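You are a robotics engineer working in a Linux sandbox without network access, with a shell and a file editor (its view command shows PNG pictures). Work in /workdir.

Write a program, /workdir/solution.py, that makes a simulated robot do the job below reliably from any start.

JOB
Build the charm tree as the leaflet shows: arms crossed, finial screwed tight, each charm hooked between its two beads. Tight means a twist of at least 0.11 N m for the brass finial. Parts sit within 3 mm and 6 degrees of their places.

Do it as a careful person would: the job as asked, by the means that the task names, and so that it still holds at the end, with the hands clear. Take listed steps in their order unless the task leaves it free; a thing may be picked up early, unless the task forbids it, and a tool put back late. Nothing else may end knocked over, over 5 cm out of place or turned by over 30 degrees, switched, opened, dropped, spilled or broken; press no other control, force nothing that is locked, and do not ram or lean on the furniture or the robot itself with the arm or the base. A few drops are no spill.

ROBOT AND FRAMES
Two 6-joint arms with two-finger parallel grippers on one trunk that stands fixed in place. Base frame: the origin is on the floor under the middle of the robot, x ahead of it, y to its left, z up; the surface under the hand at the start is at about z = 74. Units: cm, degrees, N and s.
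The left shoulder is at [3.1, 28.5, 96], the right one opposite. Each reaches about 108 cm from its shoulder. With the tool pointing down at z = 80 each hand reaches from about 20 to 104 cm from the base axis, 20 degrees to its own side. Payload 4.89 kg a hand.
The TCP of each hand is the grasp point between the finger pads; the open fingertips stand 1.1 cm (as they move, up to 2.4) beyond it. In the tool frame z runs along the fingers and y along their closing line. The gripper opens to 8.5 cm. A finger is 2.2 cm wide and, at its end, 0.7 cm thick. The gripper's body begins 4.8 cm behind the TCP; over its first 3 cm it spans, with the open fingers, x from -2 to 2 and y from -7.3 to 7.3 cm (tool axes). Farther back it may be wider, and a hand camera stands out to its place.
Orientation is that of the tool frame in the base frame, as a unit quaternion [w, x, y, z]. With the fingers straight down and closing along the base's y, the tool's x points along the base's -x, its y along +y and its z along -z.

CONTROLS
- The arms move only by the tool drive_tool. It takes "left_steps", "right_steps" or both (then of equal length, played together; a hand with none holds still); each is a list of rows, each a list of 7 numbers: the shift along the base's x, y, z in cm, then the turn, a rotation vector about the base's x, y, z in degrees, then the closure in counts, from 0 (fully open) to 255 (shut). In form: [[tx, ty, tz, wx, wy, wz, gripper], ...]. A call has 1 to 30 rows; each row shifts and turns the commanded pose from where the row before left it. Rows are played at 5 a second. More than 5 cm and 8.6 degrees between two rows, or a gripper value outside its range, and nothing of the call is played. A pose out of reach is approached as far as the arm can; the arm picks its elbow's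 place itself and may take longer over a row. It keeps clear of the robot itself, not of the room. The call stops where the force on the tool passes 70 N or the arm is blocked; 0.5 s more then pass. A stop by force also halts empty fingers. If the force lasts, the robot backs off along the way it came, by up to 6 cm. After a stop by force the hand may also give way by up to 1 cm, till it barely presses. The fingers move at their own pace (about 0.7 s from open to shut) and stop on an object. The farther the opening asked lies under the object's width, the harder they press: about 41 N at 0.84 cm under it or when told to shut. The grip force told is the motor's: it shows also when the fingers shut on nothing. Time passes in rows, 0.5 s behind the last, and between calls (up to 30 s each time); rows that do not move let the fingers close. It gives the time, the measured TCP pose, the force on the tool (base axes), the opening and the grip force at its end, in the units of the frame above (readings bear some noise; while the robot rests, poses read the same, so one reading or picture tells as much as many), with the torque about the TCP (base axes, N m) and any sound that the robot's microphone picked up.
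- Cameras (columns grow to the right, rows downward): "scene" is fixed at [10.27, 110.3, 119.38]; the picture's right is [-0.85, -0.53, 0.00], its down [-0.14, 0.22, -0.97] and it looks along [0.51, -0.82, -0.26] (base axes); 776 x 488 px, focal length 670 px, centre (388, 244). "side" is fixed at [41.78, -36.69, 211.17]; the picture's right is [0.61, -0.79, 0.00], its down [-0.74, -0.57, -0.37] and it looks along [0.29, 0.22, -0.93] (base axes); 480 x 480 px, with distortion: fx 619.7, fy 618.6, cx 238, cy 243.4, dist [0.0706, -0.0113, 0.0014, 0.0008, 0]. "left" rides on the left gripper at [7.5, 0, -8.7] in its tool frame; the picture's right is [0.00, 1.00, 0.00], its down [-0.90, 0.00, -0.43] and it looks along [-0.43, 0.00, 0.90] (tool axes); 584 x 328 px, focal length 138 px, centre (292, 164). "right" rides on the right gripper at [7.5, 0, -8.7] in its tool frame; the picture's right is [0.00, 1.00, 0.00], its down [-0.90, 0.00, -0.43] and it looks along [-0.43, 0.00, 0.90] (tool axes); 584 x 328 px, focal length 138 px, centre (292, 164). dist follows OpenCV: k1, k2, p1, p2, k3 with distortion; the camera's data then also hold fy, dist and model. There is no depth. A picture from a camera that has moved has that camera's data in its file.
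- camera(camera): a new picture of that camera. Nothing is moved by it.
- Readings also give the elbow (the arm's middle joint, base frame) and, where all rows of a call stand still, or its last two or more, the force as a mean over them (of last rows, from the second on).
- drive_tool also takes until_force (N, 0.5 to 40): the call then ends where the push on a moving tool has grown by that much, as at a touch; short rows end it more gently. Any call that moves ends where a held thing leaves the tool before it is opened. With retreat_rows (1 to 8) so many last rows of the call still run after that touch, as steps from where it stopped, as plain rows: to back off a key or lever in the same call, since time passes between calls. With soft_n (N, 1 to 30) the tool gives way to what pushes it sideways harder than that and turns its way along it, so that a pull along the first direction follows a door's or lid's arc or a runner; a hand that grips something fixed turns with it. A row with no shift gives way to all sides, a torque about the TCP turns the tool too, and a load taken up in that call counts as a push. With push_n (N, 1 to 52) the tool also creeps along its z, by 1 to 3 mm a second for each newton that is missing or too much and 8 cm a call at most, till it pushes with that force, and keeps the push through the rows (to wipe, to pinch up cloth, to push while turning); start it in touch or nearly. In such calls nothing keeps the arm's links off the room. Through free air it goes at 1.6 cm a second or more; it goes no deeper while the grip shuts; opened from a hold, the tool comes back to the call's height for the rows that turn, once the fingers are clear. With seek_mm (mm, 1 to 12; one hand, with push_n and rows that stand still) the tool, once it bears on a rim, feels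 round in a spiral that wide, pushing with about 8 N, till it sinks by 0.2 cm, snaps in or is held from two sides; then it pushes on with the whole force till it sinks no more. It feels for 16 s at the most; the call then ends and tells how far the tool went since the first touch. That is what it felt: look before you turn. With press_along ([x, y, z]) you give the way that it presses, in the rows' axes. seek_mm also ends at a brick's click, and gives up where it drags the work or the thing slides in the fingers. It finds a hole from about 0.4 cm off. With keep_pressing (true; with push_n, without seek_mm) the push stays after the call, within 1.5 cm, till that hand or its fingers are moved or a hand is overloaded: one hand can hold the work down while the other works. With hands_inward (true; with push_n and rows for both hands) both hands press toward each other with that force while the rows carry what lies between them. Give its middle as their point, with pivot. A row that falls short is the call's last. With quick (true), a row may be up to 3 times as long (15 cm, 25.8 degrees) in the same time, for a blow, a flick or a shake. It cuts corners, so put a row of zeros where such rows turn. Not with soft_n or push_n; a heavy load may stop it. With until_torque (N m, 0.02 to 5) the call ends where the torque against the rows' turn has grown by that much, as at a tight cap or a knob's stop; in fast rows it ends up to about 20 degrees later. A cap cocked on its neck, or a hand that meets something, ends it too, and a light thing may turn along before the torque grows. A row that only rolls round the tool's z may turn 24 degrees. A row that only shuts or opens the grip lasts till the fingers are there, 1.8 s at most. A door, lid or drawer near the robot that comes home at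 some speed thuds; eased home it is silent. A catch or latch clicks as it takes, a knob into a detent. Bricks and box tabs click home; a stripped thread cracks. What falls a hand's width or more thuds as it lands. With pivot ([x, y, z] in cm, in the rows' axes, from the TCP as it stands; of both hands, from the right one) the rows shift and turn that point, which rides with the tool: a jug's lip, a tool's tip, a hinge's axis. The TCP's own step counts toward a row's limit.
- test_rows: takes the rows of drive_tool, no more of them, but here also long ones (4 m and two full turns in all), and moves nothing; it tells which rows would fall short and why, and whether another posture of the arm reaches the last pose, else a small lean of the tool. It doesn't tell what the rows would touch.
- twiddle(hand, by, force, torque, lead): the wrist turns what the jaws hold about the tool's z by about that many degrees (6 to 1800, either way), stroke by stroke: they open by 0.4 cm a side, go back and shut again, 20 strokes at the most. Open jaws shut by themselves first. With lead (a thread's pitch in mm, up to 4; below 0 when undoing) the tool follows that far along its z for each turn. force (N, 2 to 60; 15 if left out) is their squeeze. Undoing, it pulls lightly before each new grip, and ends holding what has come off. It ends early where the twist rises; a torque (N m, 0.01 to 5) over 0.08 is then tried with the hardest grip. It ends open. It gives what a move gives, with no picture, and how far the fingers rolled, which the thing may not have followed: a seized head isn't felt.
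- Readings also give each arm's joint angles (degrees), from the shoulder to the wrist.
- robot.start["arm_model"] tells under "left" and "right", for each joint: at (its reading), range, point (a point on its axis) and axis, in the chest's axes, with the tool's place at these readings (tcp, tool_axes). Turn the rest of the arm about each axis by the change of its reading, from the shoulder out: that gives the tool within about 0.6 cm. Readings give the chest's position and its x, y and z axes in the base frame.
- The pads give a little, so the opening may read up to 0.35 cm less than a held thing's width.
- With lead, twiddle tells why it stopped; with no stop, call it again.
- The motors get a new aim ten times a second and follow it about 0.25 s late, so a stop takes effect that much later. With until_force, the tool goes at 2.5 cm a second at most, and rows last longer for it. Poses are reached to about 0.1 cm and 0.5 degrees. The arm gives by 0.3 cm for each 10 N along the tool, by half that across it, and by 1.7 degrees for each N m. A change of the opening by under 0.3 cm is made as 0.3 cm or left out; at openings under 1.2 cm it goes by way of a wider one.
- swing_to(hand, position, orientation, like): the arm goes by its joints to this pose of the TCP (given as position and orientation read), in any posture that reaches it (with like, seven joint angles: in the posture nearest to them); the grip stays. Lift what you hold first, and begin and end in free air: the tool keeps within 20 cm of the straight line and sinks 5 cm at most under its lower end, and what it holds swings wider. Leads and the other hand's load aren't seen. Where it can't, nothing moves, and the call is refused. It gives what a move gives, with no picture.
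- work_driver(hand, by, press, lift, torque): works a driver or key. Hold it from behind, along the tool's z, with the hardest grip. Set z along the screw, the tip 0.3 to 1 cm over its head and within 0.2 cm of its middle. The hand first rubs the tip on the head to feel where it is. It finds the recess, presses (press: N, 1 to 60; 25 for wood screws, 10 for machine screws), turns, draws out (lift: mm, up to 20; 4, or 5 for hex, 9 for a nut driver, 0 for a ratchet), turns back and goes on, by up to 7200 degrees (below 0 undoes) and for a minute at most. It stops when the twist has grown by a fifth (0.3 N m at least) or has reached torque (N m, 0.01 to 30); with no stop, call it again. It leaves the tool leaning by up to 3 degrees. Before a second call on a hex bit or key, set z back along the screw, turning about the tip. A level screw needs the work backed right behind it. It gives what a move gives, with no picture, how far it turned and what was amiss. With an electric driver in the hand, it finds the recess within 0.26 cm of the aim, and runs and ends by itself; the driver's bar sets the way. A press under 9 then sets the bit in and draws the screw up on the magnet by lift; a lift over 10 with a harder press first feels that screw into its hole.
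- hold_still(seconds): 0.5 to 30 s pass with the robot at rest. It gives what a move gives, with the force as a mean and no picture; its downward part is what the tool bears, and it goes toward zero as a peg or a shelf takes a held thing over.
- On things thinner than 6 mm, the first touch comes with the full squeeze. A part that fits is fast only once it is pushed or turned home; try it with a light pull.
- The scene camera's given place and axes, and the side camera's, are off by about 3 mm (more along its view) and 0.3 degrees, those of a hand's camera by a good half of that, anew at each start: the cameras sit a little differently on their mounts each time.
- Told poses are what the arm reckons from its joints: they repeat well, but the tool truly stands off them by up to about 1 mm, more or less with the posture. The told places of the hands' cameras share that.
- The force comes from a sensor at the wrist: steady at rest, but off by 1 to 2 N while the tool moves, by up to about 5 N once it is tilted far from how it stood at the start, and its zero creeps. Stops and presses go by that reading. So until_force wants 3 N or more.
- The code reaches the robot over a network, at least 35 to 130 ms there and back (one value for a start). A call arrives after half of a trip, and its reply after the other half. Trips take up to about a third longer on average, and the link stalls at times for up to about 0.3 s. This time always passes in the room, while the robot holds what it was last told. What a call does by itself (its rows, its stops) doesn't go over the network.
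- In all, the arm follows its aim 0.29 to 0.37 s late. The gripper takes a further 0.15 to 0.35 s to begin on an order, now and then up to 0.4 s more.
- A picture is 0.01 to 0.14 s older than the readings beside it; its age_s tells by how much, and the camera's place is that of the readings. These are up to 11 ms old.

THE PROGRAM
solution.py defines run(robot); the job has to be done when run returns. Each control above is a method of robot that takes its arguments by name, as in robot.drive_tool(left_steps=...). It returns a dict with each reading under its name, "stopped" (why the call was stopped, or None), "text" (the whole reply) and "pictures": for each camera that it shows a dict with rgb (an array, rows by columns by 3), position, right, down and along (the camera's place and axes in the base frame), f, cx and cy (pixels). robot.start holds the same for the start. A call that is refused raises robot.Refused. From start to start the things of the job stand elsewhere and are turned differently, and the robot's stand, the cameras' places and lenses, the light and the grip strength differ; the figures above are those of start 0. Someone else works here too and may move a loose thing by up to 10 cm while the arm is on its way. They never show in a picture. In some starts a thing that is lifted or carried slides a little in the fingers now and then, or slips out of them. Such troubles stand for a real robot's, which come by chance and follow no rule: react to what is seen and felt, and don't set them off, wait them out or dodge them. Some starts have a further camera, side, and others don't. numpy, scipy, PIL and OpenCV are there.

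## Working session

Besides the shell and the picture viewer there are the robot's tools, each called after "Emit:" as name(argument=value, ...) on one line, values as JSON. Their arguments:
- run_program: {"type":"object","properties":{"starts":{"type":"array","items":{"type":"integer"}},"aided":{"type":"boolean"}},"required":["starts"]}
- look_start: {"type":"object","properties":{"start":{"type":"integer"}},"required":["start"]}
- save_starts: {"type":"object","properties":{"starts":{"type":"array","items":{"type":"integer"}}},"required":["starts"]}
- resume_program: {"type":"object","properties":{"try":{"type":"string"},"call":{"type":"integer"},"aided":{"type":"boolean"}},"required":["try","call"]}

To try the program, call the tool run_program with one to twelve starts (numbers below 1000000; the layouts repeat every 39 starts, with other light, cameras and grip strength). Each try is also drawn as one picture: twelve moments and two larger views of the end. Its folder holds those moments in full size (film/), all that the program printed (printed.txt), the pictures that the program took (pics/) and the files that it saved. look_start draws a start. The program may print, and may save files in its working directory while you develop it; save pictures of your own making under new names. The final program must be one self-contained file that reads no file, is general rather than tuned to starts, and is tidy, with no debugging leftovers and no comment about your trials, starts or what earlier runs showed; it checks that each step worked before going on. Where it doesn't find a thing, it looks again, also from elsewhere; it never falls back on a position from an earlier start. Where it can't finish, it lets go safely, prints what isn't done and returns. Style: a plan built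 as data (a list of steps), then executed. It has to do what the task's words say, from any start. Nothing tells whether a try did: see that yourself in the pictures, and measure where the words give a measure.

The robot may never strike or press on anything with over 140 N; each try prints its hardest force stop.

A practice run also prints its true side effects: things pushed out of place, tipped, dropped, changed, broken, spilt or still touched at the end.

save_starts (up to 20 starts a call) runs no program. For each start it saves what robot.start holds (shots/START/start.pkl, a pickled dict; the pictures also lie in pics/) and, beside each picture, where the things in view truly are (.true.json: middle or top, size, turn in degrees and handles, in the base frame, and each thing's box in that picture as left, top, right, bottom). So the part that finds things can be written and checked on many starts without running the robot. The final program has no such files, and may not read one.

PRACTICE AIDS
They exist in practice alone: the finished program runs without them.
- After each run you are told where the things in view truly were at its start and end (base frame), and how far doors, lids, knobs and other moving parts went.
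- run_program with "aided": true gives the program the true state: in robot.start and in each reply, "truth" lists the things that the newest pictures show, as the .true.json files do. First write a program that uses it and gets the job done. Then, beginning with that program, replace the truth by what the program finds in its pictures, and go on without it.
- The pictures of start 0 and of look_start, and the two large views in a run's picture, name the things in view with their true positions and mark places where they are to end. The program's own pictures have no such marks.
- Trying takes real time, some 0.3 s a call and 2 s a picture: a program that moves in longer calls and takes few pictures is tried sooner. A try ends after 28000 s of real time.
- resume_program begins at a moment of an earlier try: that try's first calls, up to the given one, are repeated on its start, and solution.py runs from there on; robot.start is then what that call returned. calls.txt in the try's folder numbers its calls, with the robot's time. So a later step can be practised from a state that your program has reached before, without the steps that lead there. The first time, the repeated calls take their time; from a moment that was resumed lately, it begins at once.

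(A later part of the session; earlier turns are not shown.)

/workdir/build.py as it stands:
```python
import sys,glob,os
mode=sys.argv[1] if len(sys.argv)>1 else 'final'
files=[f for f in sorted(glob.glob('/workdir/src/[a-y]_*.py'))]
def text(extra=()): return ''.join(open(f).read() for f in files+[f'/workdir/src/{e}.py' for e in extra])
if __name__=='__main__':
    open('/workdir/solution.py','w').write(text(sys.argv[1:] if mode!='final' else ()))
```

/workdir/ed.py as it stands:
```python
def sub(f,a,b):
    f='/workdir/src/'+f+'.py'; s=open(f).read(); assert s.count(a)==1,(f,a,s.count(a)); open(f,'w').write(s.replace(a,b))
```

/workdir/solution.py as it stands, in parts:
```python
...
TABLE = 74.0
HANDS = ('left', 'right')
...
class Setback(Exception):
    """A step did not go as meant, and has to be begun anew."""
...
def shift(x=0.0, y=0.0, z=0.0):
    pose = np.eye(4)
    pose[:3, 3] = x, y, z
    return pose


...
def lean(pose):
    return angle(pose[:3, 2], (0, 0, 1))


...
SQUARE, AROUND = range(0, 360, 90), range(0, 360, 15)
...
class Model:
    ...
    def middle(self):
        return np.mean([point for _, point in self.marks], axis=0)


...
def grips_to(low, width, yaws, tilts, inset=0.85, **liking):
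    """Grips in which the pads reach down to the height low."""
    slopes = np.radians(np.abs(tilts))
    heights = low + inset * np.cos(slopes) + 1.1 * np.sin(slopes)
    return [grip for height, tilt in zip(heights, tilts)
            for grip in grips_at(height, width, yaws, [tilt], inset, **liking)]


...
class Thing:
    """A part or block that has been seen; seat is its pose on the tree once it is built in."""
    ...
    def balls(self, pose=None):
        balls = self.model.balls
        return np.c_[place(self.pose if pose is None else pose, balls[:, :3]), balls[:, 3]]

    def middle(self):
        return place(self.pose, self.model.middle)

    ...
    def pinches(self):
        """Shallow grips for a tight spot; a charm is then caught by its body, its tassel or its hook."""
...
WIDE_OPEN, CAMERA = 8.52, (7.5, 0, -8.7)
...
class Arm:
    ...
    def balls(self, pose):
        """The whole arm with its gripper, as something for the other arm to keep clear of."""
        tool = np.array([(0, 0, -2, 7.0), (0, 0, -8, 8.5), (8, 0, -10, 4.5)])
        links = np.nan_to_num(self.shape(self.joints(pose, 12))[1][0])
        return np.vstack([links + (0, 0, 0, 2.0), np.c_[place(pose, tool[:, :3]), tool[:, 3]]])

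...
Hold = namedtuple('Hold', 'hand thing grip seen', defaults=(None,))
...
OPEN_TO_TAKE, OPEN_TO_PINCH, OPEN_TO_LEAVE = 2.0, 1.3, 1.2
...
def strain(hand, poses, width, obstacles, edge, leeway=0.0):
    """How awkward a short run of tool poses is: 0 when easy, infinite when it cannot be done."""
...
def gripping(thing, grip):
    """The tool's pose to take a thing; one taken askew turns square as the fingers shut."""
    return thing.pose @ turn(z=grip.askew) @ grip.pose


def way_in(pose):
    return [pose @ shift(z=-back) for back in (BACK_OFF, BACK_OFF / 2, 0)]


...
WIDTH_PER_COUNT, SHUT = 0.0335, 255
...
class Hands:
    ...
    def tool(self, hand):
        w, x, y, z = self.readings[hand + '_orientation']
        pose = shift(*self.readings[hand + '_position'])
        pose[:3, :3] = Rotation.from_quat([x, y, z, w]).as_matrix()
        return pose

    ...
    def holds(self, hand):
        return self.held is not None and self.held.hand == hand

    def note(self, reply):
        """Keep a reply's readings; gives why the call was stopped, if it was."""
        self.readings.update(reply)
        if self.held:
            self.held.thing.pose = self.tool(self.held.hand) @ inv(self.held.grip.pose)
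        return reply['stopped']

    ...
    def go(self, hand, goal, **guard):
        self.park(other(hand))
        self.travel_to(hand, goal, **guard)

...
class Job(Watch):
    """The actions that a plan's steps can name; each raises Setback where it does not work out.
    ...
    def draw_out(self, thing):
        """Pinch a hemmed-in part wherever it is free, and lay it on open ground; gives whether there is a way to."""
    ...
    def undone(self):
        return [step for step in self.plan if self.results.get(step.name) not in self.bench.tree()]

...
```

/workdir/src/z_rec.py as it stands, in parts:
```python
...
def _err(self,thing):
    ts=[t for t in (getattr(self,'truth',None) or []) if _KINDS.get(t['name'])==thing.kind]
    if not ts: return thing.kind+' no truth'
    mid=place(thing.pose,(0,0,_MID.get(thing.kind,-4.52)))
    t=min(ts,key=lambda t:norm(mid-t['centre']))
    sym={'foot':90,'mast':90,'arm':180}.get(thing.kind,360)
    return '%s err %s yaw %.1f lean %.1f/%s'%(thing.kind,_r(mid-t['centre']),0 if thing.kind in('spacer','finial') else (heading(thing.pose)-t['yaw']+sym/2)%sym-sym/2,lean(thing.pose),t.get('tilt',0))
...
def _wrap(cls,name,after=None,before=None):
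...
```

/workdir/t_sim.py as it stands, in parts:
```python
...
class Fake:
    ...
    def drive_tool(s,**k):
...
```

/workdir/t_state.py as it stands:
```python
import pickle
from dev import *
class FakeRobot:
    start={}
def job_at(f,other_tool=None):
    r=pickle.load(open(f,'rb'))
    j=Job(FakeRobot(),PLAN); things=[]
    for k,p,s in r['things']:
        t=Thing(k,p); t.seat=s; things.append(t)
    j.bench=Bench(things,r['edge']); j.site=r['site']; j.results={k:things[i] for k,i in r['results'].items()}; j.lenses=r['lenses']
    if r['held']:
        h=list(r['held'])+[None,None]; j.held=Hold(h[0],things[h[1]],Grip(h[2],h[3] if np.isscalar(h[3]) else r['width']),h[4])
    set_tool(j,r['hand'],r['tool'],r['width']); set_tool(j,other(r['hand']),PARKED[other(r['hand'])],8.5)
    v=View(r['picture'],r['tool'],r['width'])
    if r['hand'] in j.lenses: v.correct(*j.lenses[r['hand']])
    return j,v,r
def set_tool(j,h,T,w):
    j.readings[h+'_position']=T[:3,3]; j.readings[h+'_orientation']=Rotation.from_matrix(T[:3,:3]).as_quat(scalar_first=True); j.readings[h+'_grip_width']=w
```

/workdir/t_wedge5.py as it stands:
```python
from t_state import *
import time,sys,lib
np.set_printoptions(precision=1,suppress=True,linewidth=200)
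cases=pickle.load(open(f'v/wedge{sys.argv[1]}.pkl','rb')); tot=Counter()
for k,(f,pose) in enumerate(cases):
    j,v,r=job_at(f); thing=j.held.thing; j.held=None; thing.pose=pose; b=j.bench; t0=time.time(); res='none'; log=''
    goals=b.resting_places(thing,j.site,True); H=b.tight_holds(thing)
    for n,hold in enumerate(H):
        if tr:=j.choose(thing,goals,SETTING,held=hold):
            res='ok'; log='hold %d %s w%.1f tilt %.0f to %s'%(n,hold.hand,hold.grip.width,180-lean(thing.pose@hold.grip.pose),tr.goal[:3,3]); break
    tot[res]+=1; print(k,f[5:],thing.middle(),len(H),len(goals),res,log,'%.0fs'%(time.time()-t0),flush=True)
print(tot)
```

```bash
cd /workdir && cat > /tmp/edit.py <<'E'
from ed import sub
sub('b_parts','''        hook, _, _, belly, _, tassel, _ = self.balls()
        grips = []
        for (cost, (x, y, z, radius)), tilt in product(enumerate((belly, tassel, hook)), range(-60, 61, 15)):
            low = max(z - 0.5 * np.cos(np.radians(tilt)) - 1.1 * np.sin(np.radians(abs(tilt))), TABLE + 0.15)
            for grip in grips_to(low, 2 * radius, AROUND, [tilt], 0.5, ideal=15, cost=cost):
                pose = inv(self.pose) @ shift(x, y) @ grip.pose
                if radius == belly[3] or abs(pose[2, 1]) < 0.4:
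''','''        hook, _, _, belly, tassel, *_ = self.balls()
        grips = []
        for (cost, (x, y, z, radius)), tilt in product(enumerate((belly, tassel, hook)), range(-64, 65, 8)):
            low = max(z - 0.5 * np.cos(np.radians(tilt)) - 1.1 * np.sin(np.radians(abs(tilt))), TABLE + 0.15)
            for grip in grips_to(low, 2 * radius, range(0, 360, 6), [tilt], 0.5, ideal=15, cost=cost):
                pose = inv(self.pose) @ shift(x, y) @ grip.pose
                if radius == belly[3] or abs(pose[2, 1]) < 0.5:
''')
sub('d_bench','''        obstacles, holds = self.balls(), [Hold(hand, thing, grip) for hand, grip in product(HANDS, thing.pinches())]
        costs = [grip.cost + strain(hand, way_in(gripping(thing, grip)), grip.width + OPEN_TO_PINCH, obstacles, self.edge)
                 for hand, _, grip, _ in holds]
        return [holds[k] for k in np.argsort(costs)[:5] if costs[k] < np.inf]
''','''        obstacles, found = self.balls(), []
        for hand, grip in product(HANDS, thing.pinches()):
            cost = strain(hand, way_in(gripping(thing, grip)), grip.width + OPEN_TO_PINCH, obstacles, self.edge)
            found.append((cost + grip.cost, Hold(hand, thing, grip)))
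        return [hold for cost, hold in sorted(found, key=lambda option: option[0])[:5] if cost < np.inf]
''')
sub('d_bench','''            4, [thing], lambda x, y''','''            7 if as_it_is else 4, [thing], lambda x, y''')
E
PYTHONPATH=. python3 /tmp/edit.py; python3 build.py; awk 'length>120' solution.py
cat > src/z_wedge.py <<'E'


# dev only: drop charms beside the tree, and fetch them by draw_out first
_W = dict(rng=None, drops=None, force=False, only=None)
_hook0, _move0, _pinches0, _draw0 = Job.hook, Job.move, Thing.pinches, Job.draw_out
def _hook(self, goal, way):
    if _W['rng'] is None:
        foot = self.robot.start['pictures']['left']['rgb'].astype(np.int64).sum()
        _W['rng'] = np.random.default_rng(int(foot) % 2 ** 31)
        natural = any(abs(t['centre'][0] - 98.2) + abs(t['centre'][1] - 18.2) < 0.15 for t in self.robot.start['truth'])
        _W['drops'] = 0 if natural else 3
    hand, thing, *_ = self.held
    name = self.undone()[0].name if False else [k for k, v in self.results.items() if v is thing][0]
    if _W['drops'] and name != 'first yellow charm' and thing.pose[0, 3] > self.bench.edge + 13 and name not in _W:
        _W[name] = 1; _W['drops'] -= 1; thing.seat = None
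        self.go(hand, shift(z=max(101.5 - thing.pose[2, 3], 2)) @ self.tool(hand))
        _L(self, 'DROP', thing.kind, 'travel 1 1', _r(thing.middle(), 1))
        self.robot.drive_tool(**{hand + '_steps': [[0.0] * 6 + [int((WIDE_OPEN - 3.1) / WIDTH_PER_COUNT)]] * 8})
        self.note(self.robot.drive_tool(**{hand + '_steps': [[0.0] * 6 + [SHUT]] * 5}))
        _W['force'] = True
        raise Setback(f'the {thing.kind} has slipped out')
    return _hook0(self, goal, way)
Job.hook = _hook
def _move(self, thing, goals):
    if _W['force'] and thing.kind.endswith('charm'):
        _W['force'] = False
        for width in _W['rng'].permutation([1.2, 1.9]).tolist() + [None] if _W['rng'].random() < 0.7 else [None]:
            Thing.pinches = lambda t: [g for g in _pinches0(t) if width is None or abs(g.width - width) < 0.01]
            try:
                _L(self, '== DRAW', width, 'lean %.0f' % lean(thing.pose), _err(self, thing))
                if self.draw_out(thing):
                    _L(self, '== DRAWN', _r(thing.middle(), 1), _err(self, thing))
                    return True
            finally:
                Thing.pinches = _pinches0
    return _move0(self, thing, goals)
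Job.move = _move
_wrap(Job, 'draw_out', lambda self, b, r, thing: _L(self, '  draw_out', r))
_wrap(Job, 'grasp', lambda self, b, r, hand, thing, grip, spare: _L(self, '  grasp', grip.width, self.width(hand), spare))
E
python3 build.py z_rec z_wedge; python3 -c "import solution"; rm -f log.txt
(timeout 100 python3 t_wedge5.py 0 > v/x0.txt &  timeout 100 python3 t_wedge5.py 1 > v/x1.txt; wait); cut -c1-130 v/x0.txt v/x1.txt
```

```text
0 021_start218/v070.pkl [81.7 -4.5 75.9] 0 96 none  2s
1 021_start218/v094.pkl [82.5 -4.  75.9] 0 96 none  2s
2 021_start218/v100.pkl [85.5  6.8 75.9] 5 96 ok hold 0 left w3.8 tilt 40 to [65.7 36.5 75. ] 2s
3 021_start196/v077.pkl [ 94.9 -22.   75.9] 5 96 ok hold 0 right w1.2 tilt 16 to [67.3 18.8 76.7] 3s
4 021_start196/v083.pkl [83.3 -7.9 75.9] 0 96 none  2s
5 021_start196/v089.pkl [ 79.3 -19.1  75.9] 2 96 ok hold 0 right w4.0 tilt 16 to [70.8 12.9 76.8] 5s
6 021_start196/v089.pkl [ 74.6 -18.7  75.9] 5 96 ok hold 0 right w4.0 tilt 8 to [68.1 20.9 76.8] 6s
7 021_start196/v095.pkl [72.4  1.5 75.9] 5 96 ok hold 0 left w3.8 tilt 16 to [78.1 19.1 76.7] 3s
8 021_start220/v056.pkl [78.7 -8.  75.8] 2 96 ok hold 0 left w1.9 tilt 48 to [63.4 23.8 75. ] 11s
9 021_start220/v068.pkl [78.  -9.4 75.9] 5 96 ok hold 0 right w3.8 tilt 16 to [62.3 27.6 76.7] 7s
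10 021_start220/v068.pkl [87.1 -8.5 75.9] 5 96 ok hold 0 right w3.8 tilt 0 to [ 62.9 -43.1  76.7] 3s
11 021_start217/v056.pkl [79.3 -7.4 75.9] 5 96 ok hold 0 right w1.9 tilt 8 to [63.8 21.6 76.8] 5s
12 021_start217/v068.pkl [ 77.6 -10.4  75.9] 5 96 ok hold 0 right w3.8 tilt 16 to [73.1 26.  75. ] 5s
13 021_start217/v074.pkl [68.   9.5 75.9] 5 96 ok hold 0 left w4.0 tilt 40 to [73.  23.9 76.8] 2s
14 021_start221/v056.pkl [ 78.3 -16.9  75.9] 5 96 ok hold 0 right w4.0 tilt 16 to [62.6 20.6 76.8] 5s
15 021_start221/v092.pkl [ 66.1 -19.   75.9] 5 96 ok hold 0 right w1.2 tilt 16 to [71.5 26.5 76.7] 7s
16 019_start141/v069.pkl [77.6 -7.9 75.9] 4 96 ok hold 0 left w1.9 tilt 48 to [67.3 25.  76.8] 10s
17 019_start141/v081.pkl [82.2 -8.2 75.9] 5 96 ok hold 0 right w1.2 tilt 32 to [77.8 27.5 75. ] 4s
18 019_start141/v093.pkl [ 86.3 -10.8  75.9] 5 96 ok hold 0 right w1.9 tilt 16 to [ 77.2 -42.2  76.8] 1s
19 021_start213/v056.pkl [72.3  5.3 75.8] 5 96 ok hold 0 left w1.2 tilt 24 to [ 72.7 -30.8  75. ] 4s
20 021_start213/v068.pkl [73.7  6.1 75.9] 5 96 ok hold 0 right w3.8 tilt 24 to [ 73.2 -28.   76.7] 4s
21 021_start213/v074.pkl [75.5  8.6 75.8] 5 96 ok hold 0 right w1.2 tilt 32 to [ 71.5 -32.4  75. ] 3s
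22 021_start212/v056.pkl [ 77.  -11.5  75.8] 5 96 ok hold 0 right w1.2 tilt 8 to [73.1 24.8 75. ] 5s
0 021_start204/v068.pkl [80.8 -0.3 75.9] 5 96 ok hold 0 left w3.8 tilt 56 to [68. 36. 75.] 5s
1 021_start204/v068.pkl [87.5  0.9 75.9] 0 96 none  2s
2 021_start204/v074.pkl [85.9  1.7 75.9] 5 96 ok hold 0 right w1.9 tilt 24 to [ 71.2 -23.4  76.8] 2s
3 021_start204/v074.pkl [96.6 22.9 75.9] 5 96 ok hold 0 left w1.9 tilt 0 to [78.7 35.1 76.8] 1s
4 021_start204/v080.pkl [80.2  2.7 75.8] 5 96 ok hold 0 right w4.0 tilt 16 to [ 75.8 -23.7  75. ] 2s
5 021_start204/v080.pkl [87.4  3.4 75.8] 5 96 ok hold 0 left w1.2 tilt 48 to [ 78.5 -29.7  75. ] 6s
6 021_start204/v092.pkl [76.6 -0.1 75.9] 5 96 ok hold 0 right w3.8 tilt 16 to [ 75.7 -23.6  76.7] 2s
7 021_start213/v074.pkl [78.4  6.8 75.9] 5 96 ok hold 0 left w4.0 tilt 56 to [66.7 33.6 76.8] 3s
8 021_start213/v099.pkl [70.6 -0.1 75.9] 5 96 ok hold 0 right w1.9 tilt 24 to [ 72.6 -31.1  76.8] 3s
9 021_start213/v105.pkl [90.7 18.2 75.9] 5 96 ok hold 0 left w1.2 tilt 16 to [ 72.8 -30.7  76.7] 2s
10 021_start213/v111.pkl [69.3  3.8 75.9] 5 96 ok hold 0 left w1.2 tilt 40 to [ 72.2 -31.6  75. ] 6s
11 021_start213/v111.pkl [79.1  0.5 75.9] 5 96 ok hold 0 right w3.8 tilt 8 to [ 63.4 -31.8  75. ] 3s
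12 021_start218/v070.pkl [82.  -2.4 75.9] 5 96 ok hold 0 right w1.9 tilt 40 to [ 63.7 -27.8  76.8] 3s
13 021_start218/v082.pkl [78.4 -1.4 75.9] 3 96 ok hold 0 left w1.2 tilt 56 to [63.5 28.1 75. ] 3s
14 021_start218/v088.pkl [83.1  1.5 75.8] 5 96 ok hold 0 left w4.0 tilt 56 to [73.1 32.3 75. ] 2s
15 021_start218/v094.pkl [72.5 -3.5 75.9] 5 96 ok hold 0 right w4.0 tilt 16 to [ 64.1 -35.6  76.8] 8s
16 021_start218/v094.pkl [ 64.6 -12.6  75.9] 5 96 ok hold 0 right w4.0 tilt 16 to [ 66.1 -26.3  76.8] 2s
17 021_start212/v050.pkl [73.2 -8.7 75.9] 5 96 ok hold 0 right w4.0 tilt 24 to [ 63.1 -39.   76.8] 2s
18 021_start212/v050.pkl [ 67.  -11.8  75.8] 5 96 ok hold 0 right w4.0 tilt 8 to [ 71.4 -46.   75. ] 2s
19 021_start212/v092.pkl [ 68.5 -12.6  75.9] 5 96 ok hold 0 right w1.9 tilt 16 to [ 73.  -40.4  76.7] 2s
20 019_start190/v068.pkl [65.2 -5.5 75.8] 5 96 ok hold 0 right w1.2 tilt 8 to [ 62.8 -34.   75. ] 2s
21 019_start170/v058.pkl [77.6 -3.1 75.9] 0 96 none  2s
22 019_start170/v058.pkl [72.  -3.2 75.8] 5 96 ok hold 0 right w1.9 tilt 40 to [ 69.2 -31.9  75. ] 9s
23 019_start170/v064.pkl [80.7 14.9 75.9] 5 96 ok hold 0 left w3.8 tilt 32 to [76.8 36.6 75. ] 1s
24 019_start170/v070.pkl [71.2 -3.5 75.9] 5 96 ok hold 0 right w1.9 tilt 56 to [ 67.9 -38.2  75. ] 12s
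25 019_start170/v070.pkl [76.2 -1.9 75.9] 5 96 ok hold 0 right w1.9 tilt 24 to [ 77.4 -34.4  76.7] 4s
```

```bash
cd /workdir && ls && wc -l src/* solution.py && cat build.py
```

```text
body.py
build.py
dev.py
ed.py
edges.json
explib.py
keep
lib.py
pics
runs
shots
show.py
solution.py
src
start0
study.py
t1.py
t2.py
t_294.py
t_294b.py
t_294c.py
t_343.py
t_across.py
t_along.py
t_any.py
t_bias.py
t_cal.py
t_cand.py
t_close.py
t_cover.py
t_drop.py
t_dropstat.py
t_end.py
t_fall_states.py
t_find.py
t_fing.py
t_flip.py
t_gauge.py
t_hang.py
t_hem.py
t_hem2.py
t_hist.py
t_loose.py
t_marg.py
t_marg2.py
t_mast2034.py
t_mc.py
t_mc2.py
t_moves.py
t_onfoot.py
t_ov.py
t_prof.py
t_prof2.py
t_replay.py
t_risk.py
t_scores.py
t_seek.py
t_seek2.py
t_sheet2034.py
t_show.py
t_sim.py
t_site.py
t_sites.py
t_span.py
t_span2.py
t_span3.py
t_span4.py
t_state.py
t_stats.py
t_stops.py
t_tmp.py
t_truth.py
t_wedge.py
t_wedge2.py
t_wedge3.py
t_wedge4.py
t_wedge5.py
t_why.py
t_zoom.py
tools.py
v
    90 src/a_head.py
   283 src/b_parts.py
   193 src/c_arm.py
   279 src/d_bench.py
   259 src/e_view.py
   228 src/f_find.py
   128 src/g_robot.py
   483 src/h_job.py
    46 src/y_plan.py
    63 src/z_drop.py
    35 src/z_fault.py
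    62 src/z_hem.py
    79 src/z_rec.py
     6 src/z_survey.py
    37 src/z_tassel.py
    39 src/z_wedge.py
  2107 solution.py
  4417 total
import sys,glob,os
mode=sys.argv[1] if len(sys.argv)>1 else 'final'
files=[f for f in sorted(glob.glob('/workdir/src/[a-y]_*.py'))]
def text(extra=()): return ''.join(open(f).read() for f in files+[f'/workdir/src/{e}.py' for e in extra])
if __name__=='__main__':
    open('/workdir/solution.py','w').write(text(sys.argv[1:] if mode!='final' else ()))
```

```bash
cd /workdir && cat src/z_wedge.py && cat src/z_rec.py
```

```text
# dev only: drop charms beside the tree, and fetch them by draw_out first
_W = dict(rng=None, drops=None, force=False, only=None)
_hook0, _move0, _pinches0, _draw0 = Job.hook, Job.move, Thing.pinches, Job.draw_out
def _hook(self, goal, way):
    if _W['rng'] is None:
        foot = self.robot.start['pictures']['left']['rgb'].astype(np.int64).sum()
        _W['rng'] = np.random.default_rng(int(foot) % 2 ** 31)
        natural = any(abs(t['centre'][0] - 98.2) + abs(t['centre'][1] - 18.2) < 0.15 for t in self.robot.start['truth'])
        _W['drops'] = 0 if natural else 3
    hand, thing, *_ = self.held
    name = self.undone()[0].name if False else [k for k, v in self.results.items() if v is thing][0]
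    if _W['drops'] and name != 'first yellow charm' and thing.pose[0, 3] > self.bench.edge + 13 and name not in _W:
        _W[name] = 1; _W['drops'] -= 1; thing.seat = None
        self.go(hand, shift(z=max(101.5 - thing.pose[2, 3], 2)) @ self.tool(hand))
        _L(self, 'DROP', thing.kind, 'travel 1 1', _r(thing.middle(), 1))
        self.robot.drive_tool(**{hand + '_steps': [[0.0] * 6 + [int((WIDE_OPEN - 3.1) / WIDTH_PER_COUNT)]] * 8})
        self.note(self.robot.drive_tool(**{hand + '_steps': [[0.0] * 6 + [SHUT]] * 5}))
        _W['force'] = True
        raise Setback(f'the {thing.kind} has slipped out')
    return _hook0(self, goal, way)
Job.hook = _hook
def _move(self, thing, goals):
    if _W['force'] and thing.kind.endswith('charm'):
        _W['force'] = False
        for width in _W['rng'].permutation([1.2, 1.9]).tolist() + [None] if _W['rng'].random() < 0.7 else [None]:
            Thing.pinches = lambda t: [g for g in _pinches0(t) if width is None or abs(g.width - width) < 0.01]
            try:
                _L(self, '== DRAW', width, 'lean %.0f' % lean(thing.pose), _err(self, thing))
                if self.draw_out(thing):
                    _L(self, '== DRAWN', _r(thing.middle(), 1), _err(self, thing))
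                    return True
            finally:
                Thing.pinches = _pinches0
    return _move0(self, thing, goals)
Job.move = _move
_wrap(Job, 'draw_out', lambda self, b, r, thing: _L(self, '  draw_out', r))
_wrap(Job, 'grasp', lambda self, b, r, hand, thing, grip, spare: _L(self, '  grasp', grip.width, self.width(hand), spare))


import pickle as _pk, sys as _sys, time as _time, traceback as _tb
_n=[0]; _log=open('log.txt','w'); _calls=[0]; _t0=_time.time()
_KINDS={'round black foot':'foot','red mast':'mast','beaded arm':'arm','red spacer':'spacer','brass finial':'finial','mast block':'mast block','charm block':'charm block','yellow pouch charm':'yellow charm','red ball charm':'red charm','green pouch charm':'green charm','blue ball charm':'blue charm'}
_MID={'foot':1.8,'mast':11.15,'arm':.7,'spacer':2,'finial':1.7,'mast block':1.3,'charm block':1.5}
def _L(self,*a):
    print('%6.1f c%03d'%(self.readings['time'],_calls[0]),*a,file=_log,flush=True)
def _r(a,n=2): return '('+' '.join(('%.'+str(n)+'f')%x for x in a)+')'
def _err(self,thing):
    ts=[t for t in (getattr(self,'truth',None) or []) if _KINDS.get(t['name'])==thing.kind]
    if not ts: return thing.kind+' no truth'
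    mid=place(thing.pose,(0,0,_MID.get(thing.kind,-4.52)))
    t=min(ts,key=lambda t:norm(mid-t['centre']))
    sym={'foot':90,'mast':90,'arm':180}.get(thing.kind,360)
    return '%s err %s yaw %.1f lean %.1f/%s'%(thing.kind,_r(mid-t['centre']),0 if thing.kind in('spacer','finial') else (heading(thing.pose)-t['yaw']+sym/2)%sym-sym/2,lean(thing.pose),t.get('tilt',0))
def _look(self, hand):
    r=self.robot.camera(camera=hand); picture=r['pictures'][hand]
    f=_sys._getframe(1); tag=f.f_code.co_name+'-'+f.f_back.f_code.co_name
    _n[0]+=1
    st=[(t.kind,t.pose,t.seat) for t in self.bench.things]
    held=None if not self.held else (self.held.hand,self.bench.things.index(self.held.thing),self.held.grip.pose,self.held.grip.width,self.held.seen)
    _pk.dump(dict(picture=picture,tool=self.tool(hand),width=self.width(hand),hand=hand,truth=r.get('truth'),tag=tag,things=st,held=held,edge=self.bench.edge,lenses=self.lenses,time=self.readings['time'],
        site=self.site,results={k:self.bench.things.index(t) for k,t in self.results.items() if t in self.bench.things}),open(f'v{_n[0]:03d}.pkl','wb'))
    self.truth=r.get('truth')
    _L(self,'look v%03d'%_n[0],hand,tag,_r(self.tool(hand)[:3,3],1),'tilt %.0f'%(180-lean(self.tool(hand))))
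    view = View(picture, self.tool(hand), self.width(hand))
    return view.correct(*self.lenses[hand]) if hand in self.lenses else view
Hands.look=_look
def _wrap(cls,name,after=None,before=None):
    old=getattr(cls,name)
    def new(self,*a,**k):
        b=before(self,*a,**k) if before else None
        try: r=old(self,*a,**k)
        except Setback as e:
            _L(self,'SETBACK in',name,e); raise
        if after: after(self,b,r,*a,**k)
        return r
    setattr(cls,name,new)
def _note(self,b,r,reply):
    h=self.held.hand if self.held else None
    if r or 'sound' in reply.get('text','').lower() or 'heard' in reply.get('text','').lower():
        _L(self,'  stop:',(r or '').replace('the force on the tool changed by as much as was asked','FORCE').split('; the commanded')[0][:170],'|',[(k,v) for k,v in reply.items() if 'sound' in k or 'heard' in k], (_r(self.readings[h+'_wrist_force'],1),_r(self.held.thing.pose[:3,3]),self.width(h)) if h else '')
_wrap(Hands,'note',_note)
_wrap(Job,'locate',lambda self,b,r,group,view,spread,**k:_L(self,'  locate',len(group),'moved',_r(group[0].pose[:3,3]-b[:3,3]),_err(self,group[0]),'match %.2f'%(match(group[:1],[view],self.bench.things) or -1)),lambda self,group,*a,**k:group[0].pose)
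_wrap(Job,'gauge_grip',lambda self,b,r,view,*a:_L(self,'  gauge',_r(self.held.thing.middle()-b[0]),'turn %.1f'%step_between(inv(b[2]),inv(self.held.grip.pose))[4],'before',b[1],'after',_err(self,self.held.thing)),lambda self,view,*a:(self.held.thing.middle(),_err(self,self.held.thing),self.held.grip.pose))
for _nm in('sink','hook'): _wrap(Job,_nm,lambda self,b,r,goal,way:_L(self,'  fitted',r,_r(self.held.thing.pose[:3,3]-goal[:3,3]),'F',_r(self.readings[self.held.hand+'_wrist_force'],1)))
_wrap(Job,'take',lambda self,b,r,*a:_L(self,'  took',self.held.thing.kind,self.held.hand,self.width(self.held.hand),'F',_r(self.readings[self.held.hand+'_wrist_force'],1)))
_wrap(Job,'survey',lambda self,b,r:_L(self,'survey',len(self.bench.things),'things; tree',len(self.bench.tree()),self.bench.missing(),[t.kind for t in self.bench.things if lean(t.pose)>20]))
_wrap(Job,'study',lambda self,b,r,thing,things:_L(self,'  study',r,'seat' if thing.seat is not None else 'loose',_r(b,1),_r(thing.middle(),1),_err(self,thing),'match %.2f'%_last[0]),lambda self,thing,things:thing.middle())
_last=[0]; _fawu=find_any_way_up
def find_any_way_up(*a):
    _last[0]=_fawu(*a); return _last[0]
_wrap(Hands,'travel_to'); _wrap(Hands,'guarded'); _wrap(Job,'feel_grip'); _wrap(Job,'unload'); _wrap(Job,'aim')
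_wrap(Job,'set_down',lambda self,b,r,goals:_L(self,'  set down'))
_wrap(Job,'choose',lambda self,b,r,thing,*a,**k:_L(self,'  choose',thing.kind,k,None if r is None else '%s cost %.1f lean %.0f tilt %.0f width %.2f closing %.0f to lean %.0f'%(r.hand,r.cost,lean(r.thing.pose),180-lean(r.thing.pose@r.grip.pose),r.grip.width,angle(r.grip.pose[:3,1],(0,0,1)),lean(r.goal)),'%.1fs'%(_time.time()-b)),lambda self,*a,**k:_time.time())
_wrap(Job,'seen_in_hand',lambda self,b,r,view,guess,*a:_L(self,'  seen',_r(step_between(shift(z=-1.4)@guess,shift(z=-1.4)@r[1])),'match %.2f'%r[0],_err(self,self.held.thing)))
def _step(step):
    def act(self,s):
        _L(self,'== STEP',s.name,'real %.0f'%(_time.time()-_t0))
        try: step.action(self,s)
        except Setback as e:
            _L(self,'!! FAILED',s.name,e); raise
    return step._replace(action=act)
PLAN=[_step(s) for s in PLAN]
class _Robot:
    def __init__(s,r): s.r=r
    def __getattr__(s,k):
        v=getattr(s.r,k)
        if k in('drive_tool','twiddle','camera','hold_still','swing_to','test_rows'):
            def f(*a,**kw):
                _calls[0]+=1; r=v(*a,**kw)
                if k=='twiddle': print('   twiddle',kw,r['time'],r['stopped'],r[kw['hand']+'_position'],r['text'][-150:].replace('\n',' '),file=_log,flush=True)
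                return r
            return f
        return v
_run=run
def run(robot):
    _run(_Robot(robot)); print('real %.0f'%(_time.time()-_t0),file=_log,flush=True)
```

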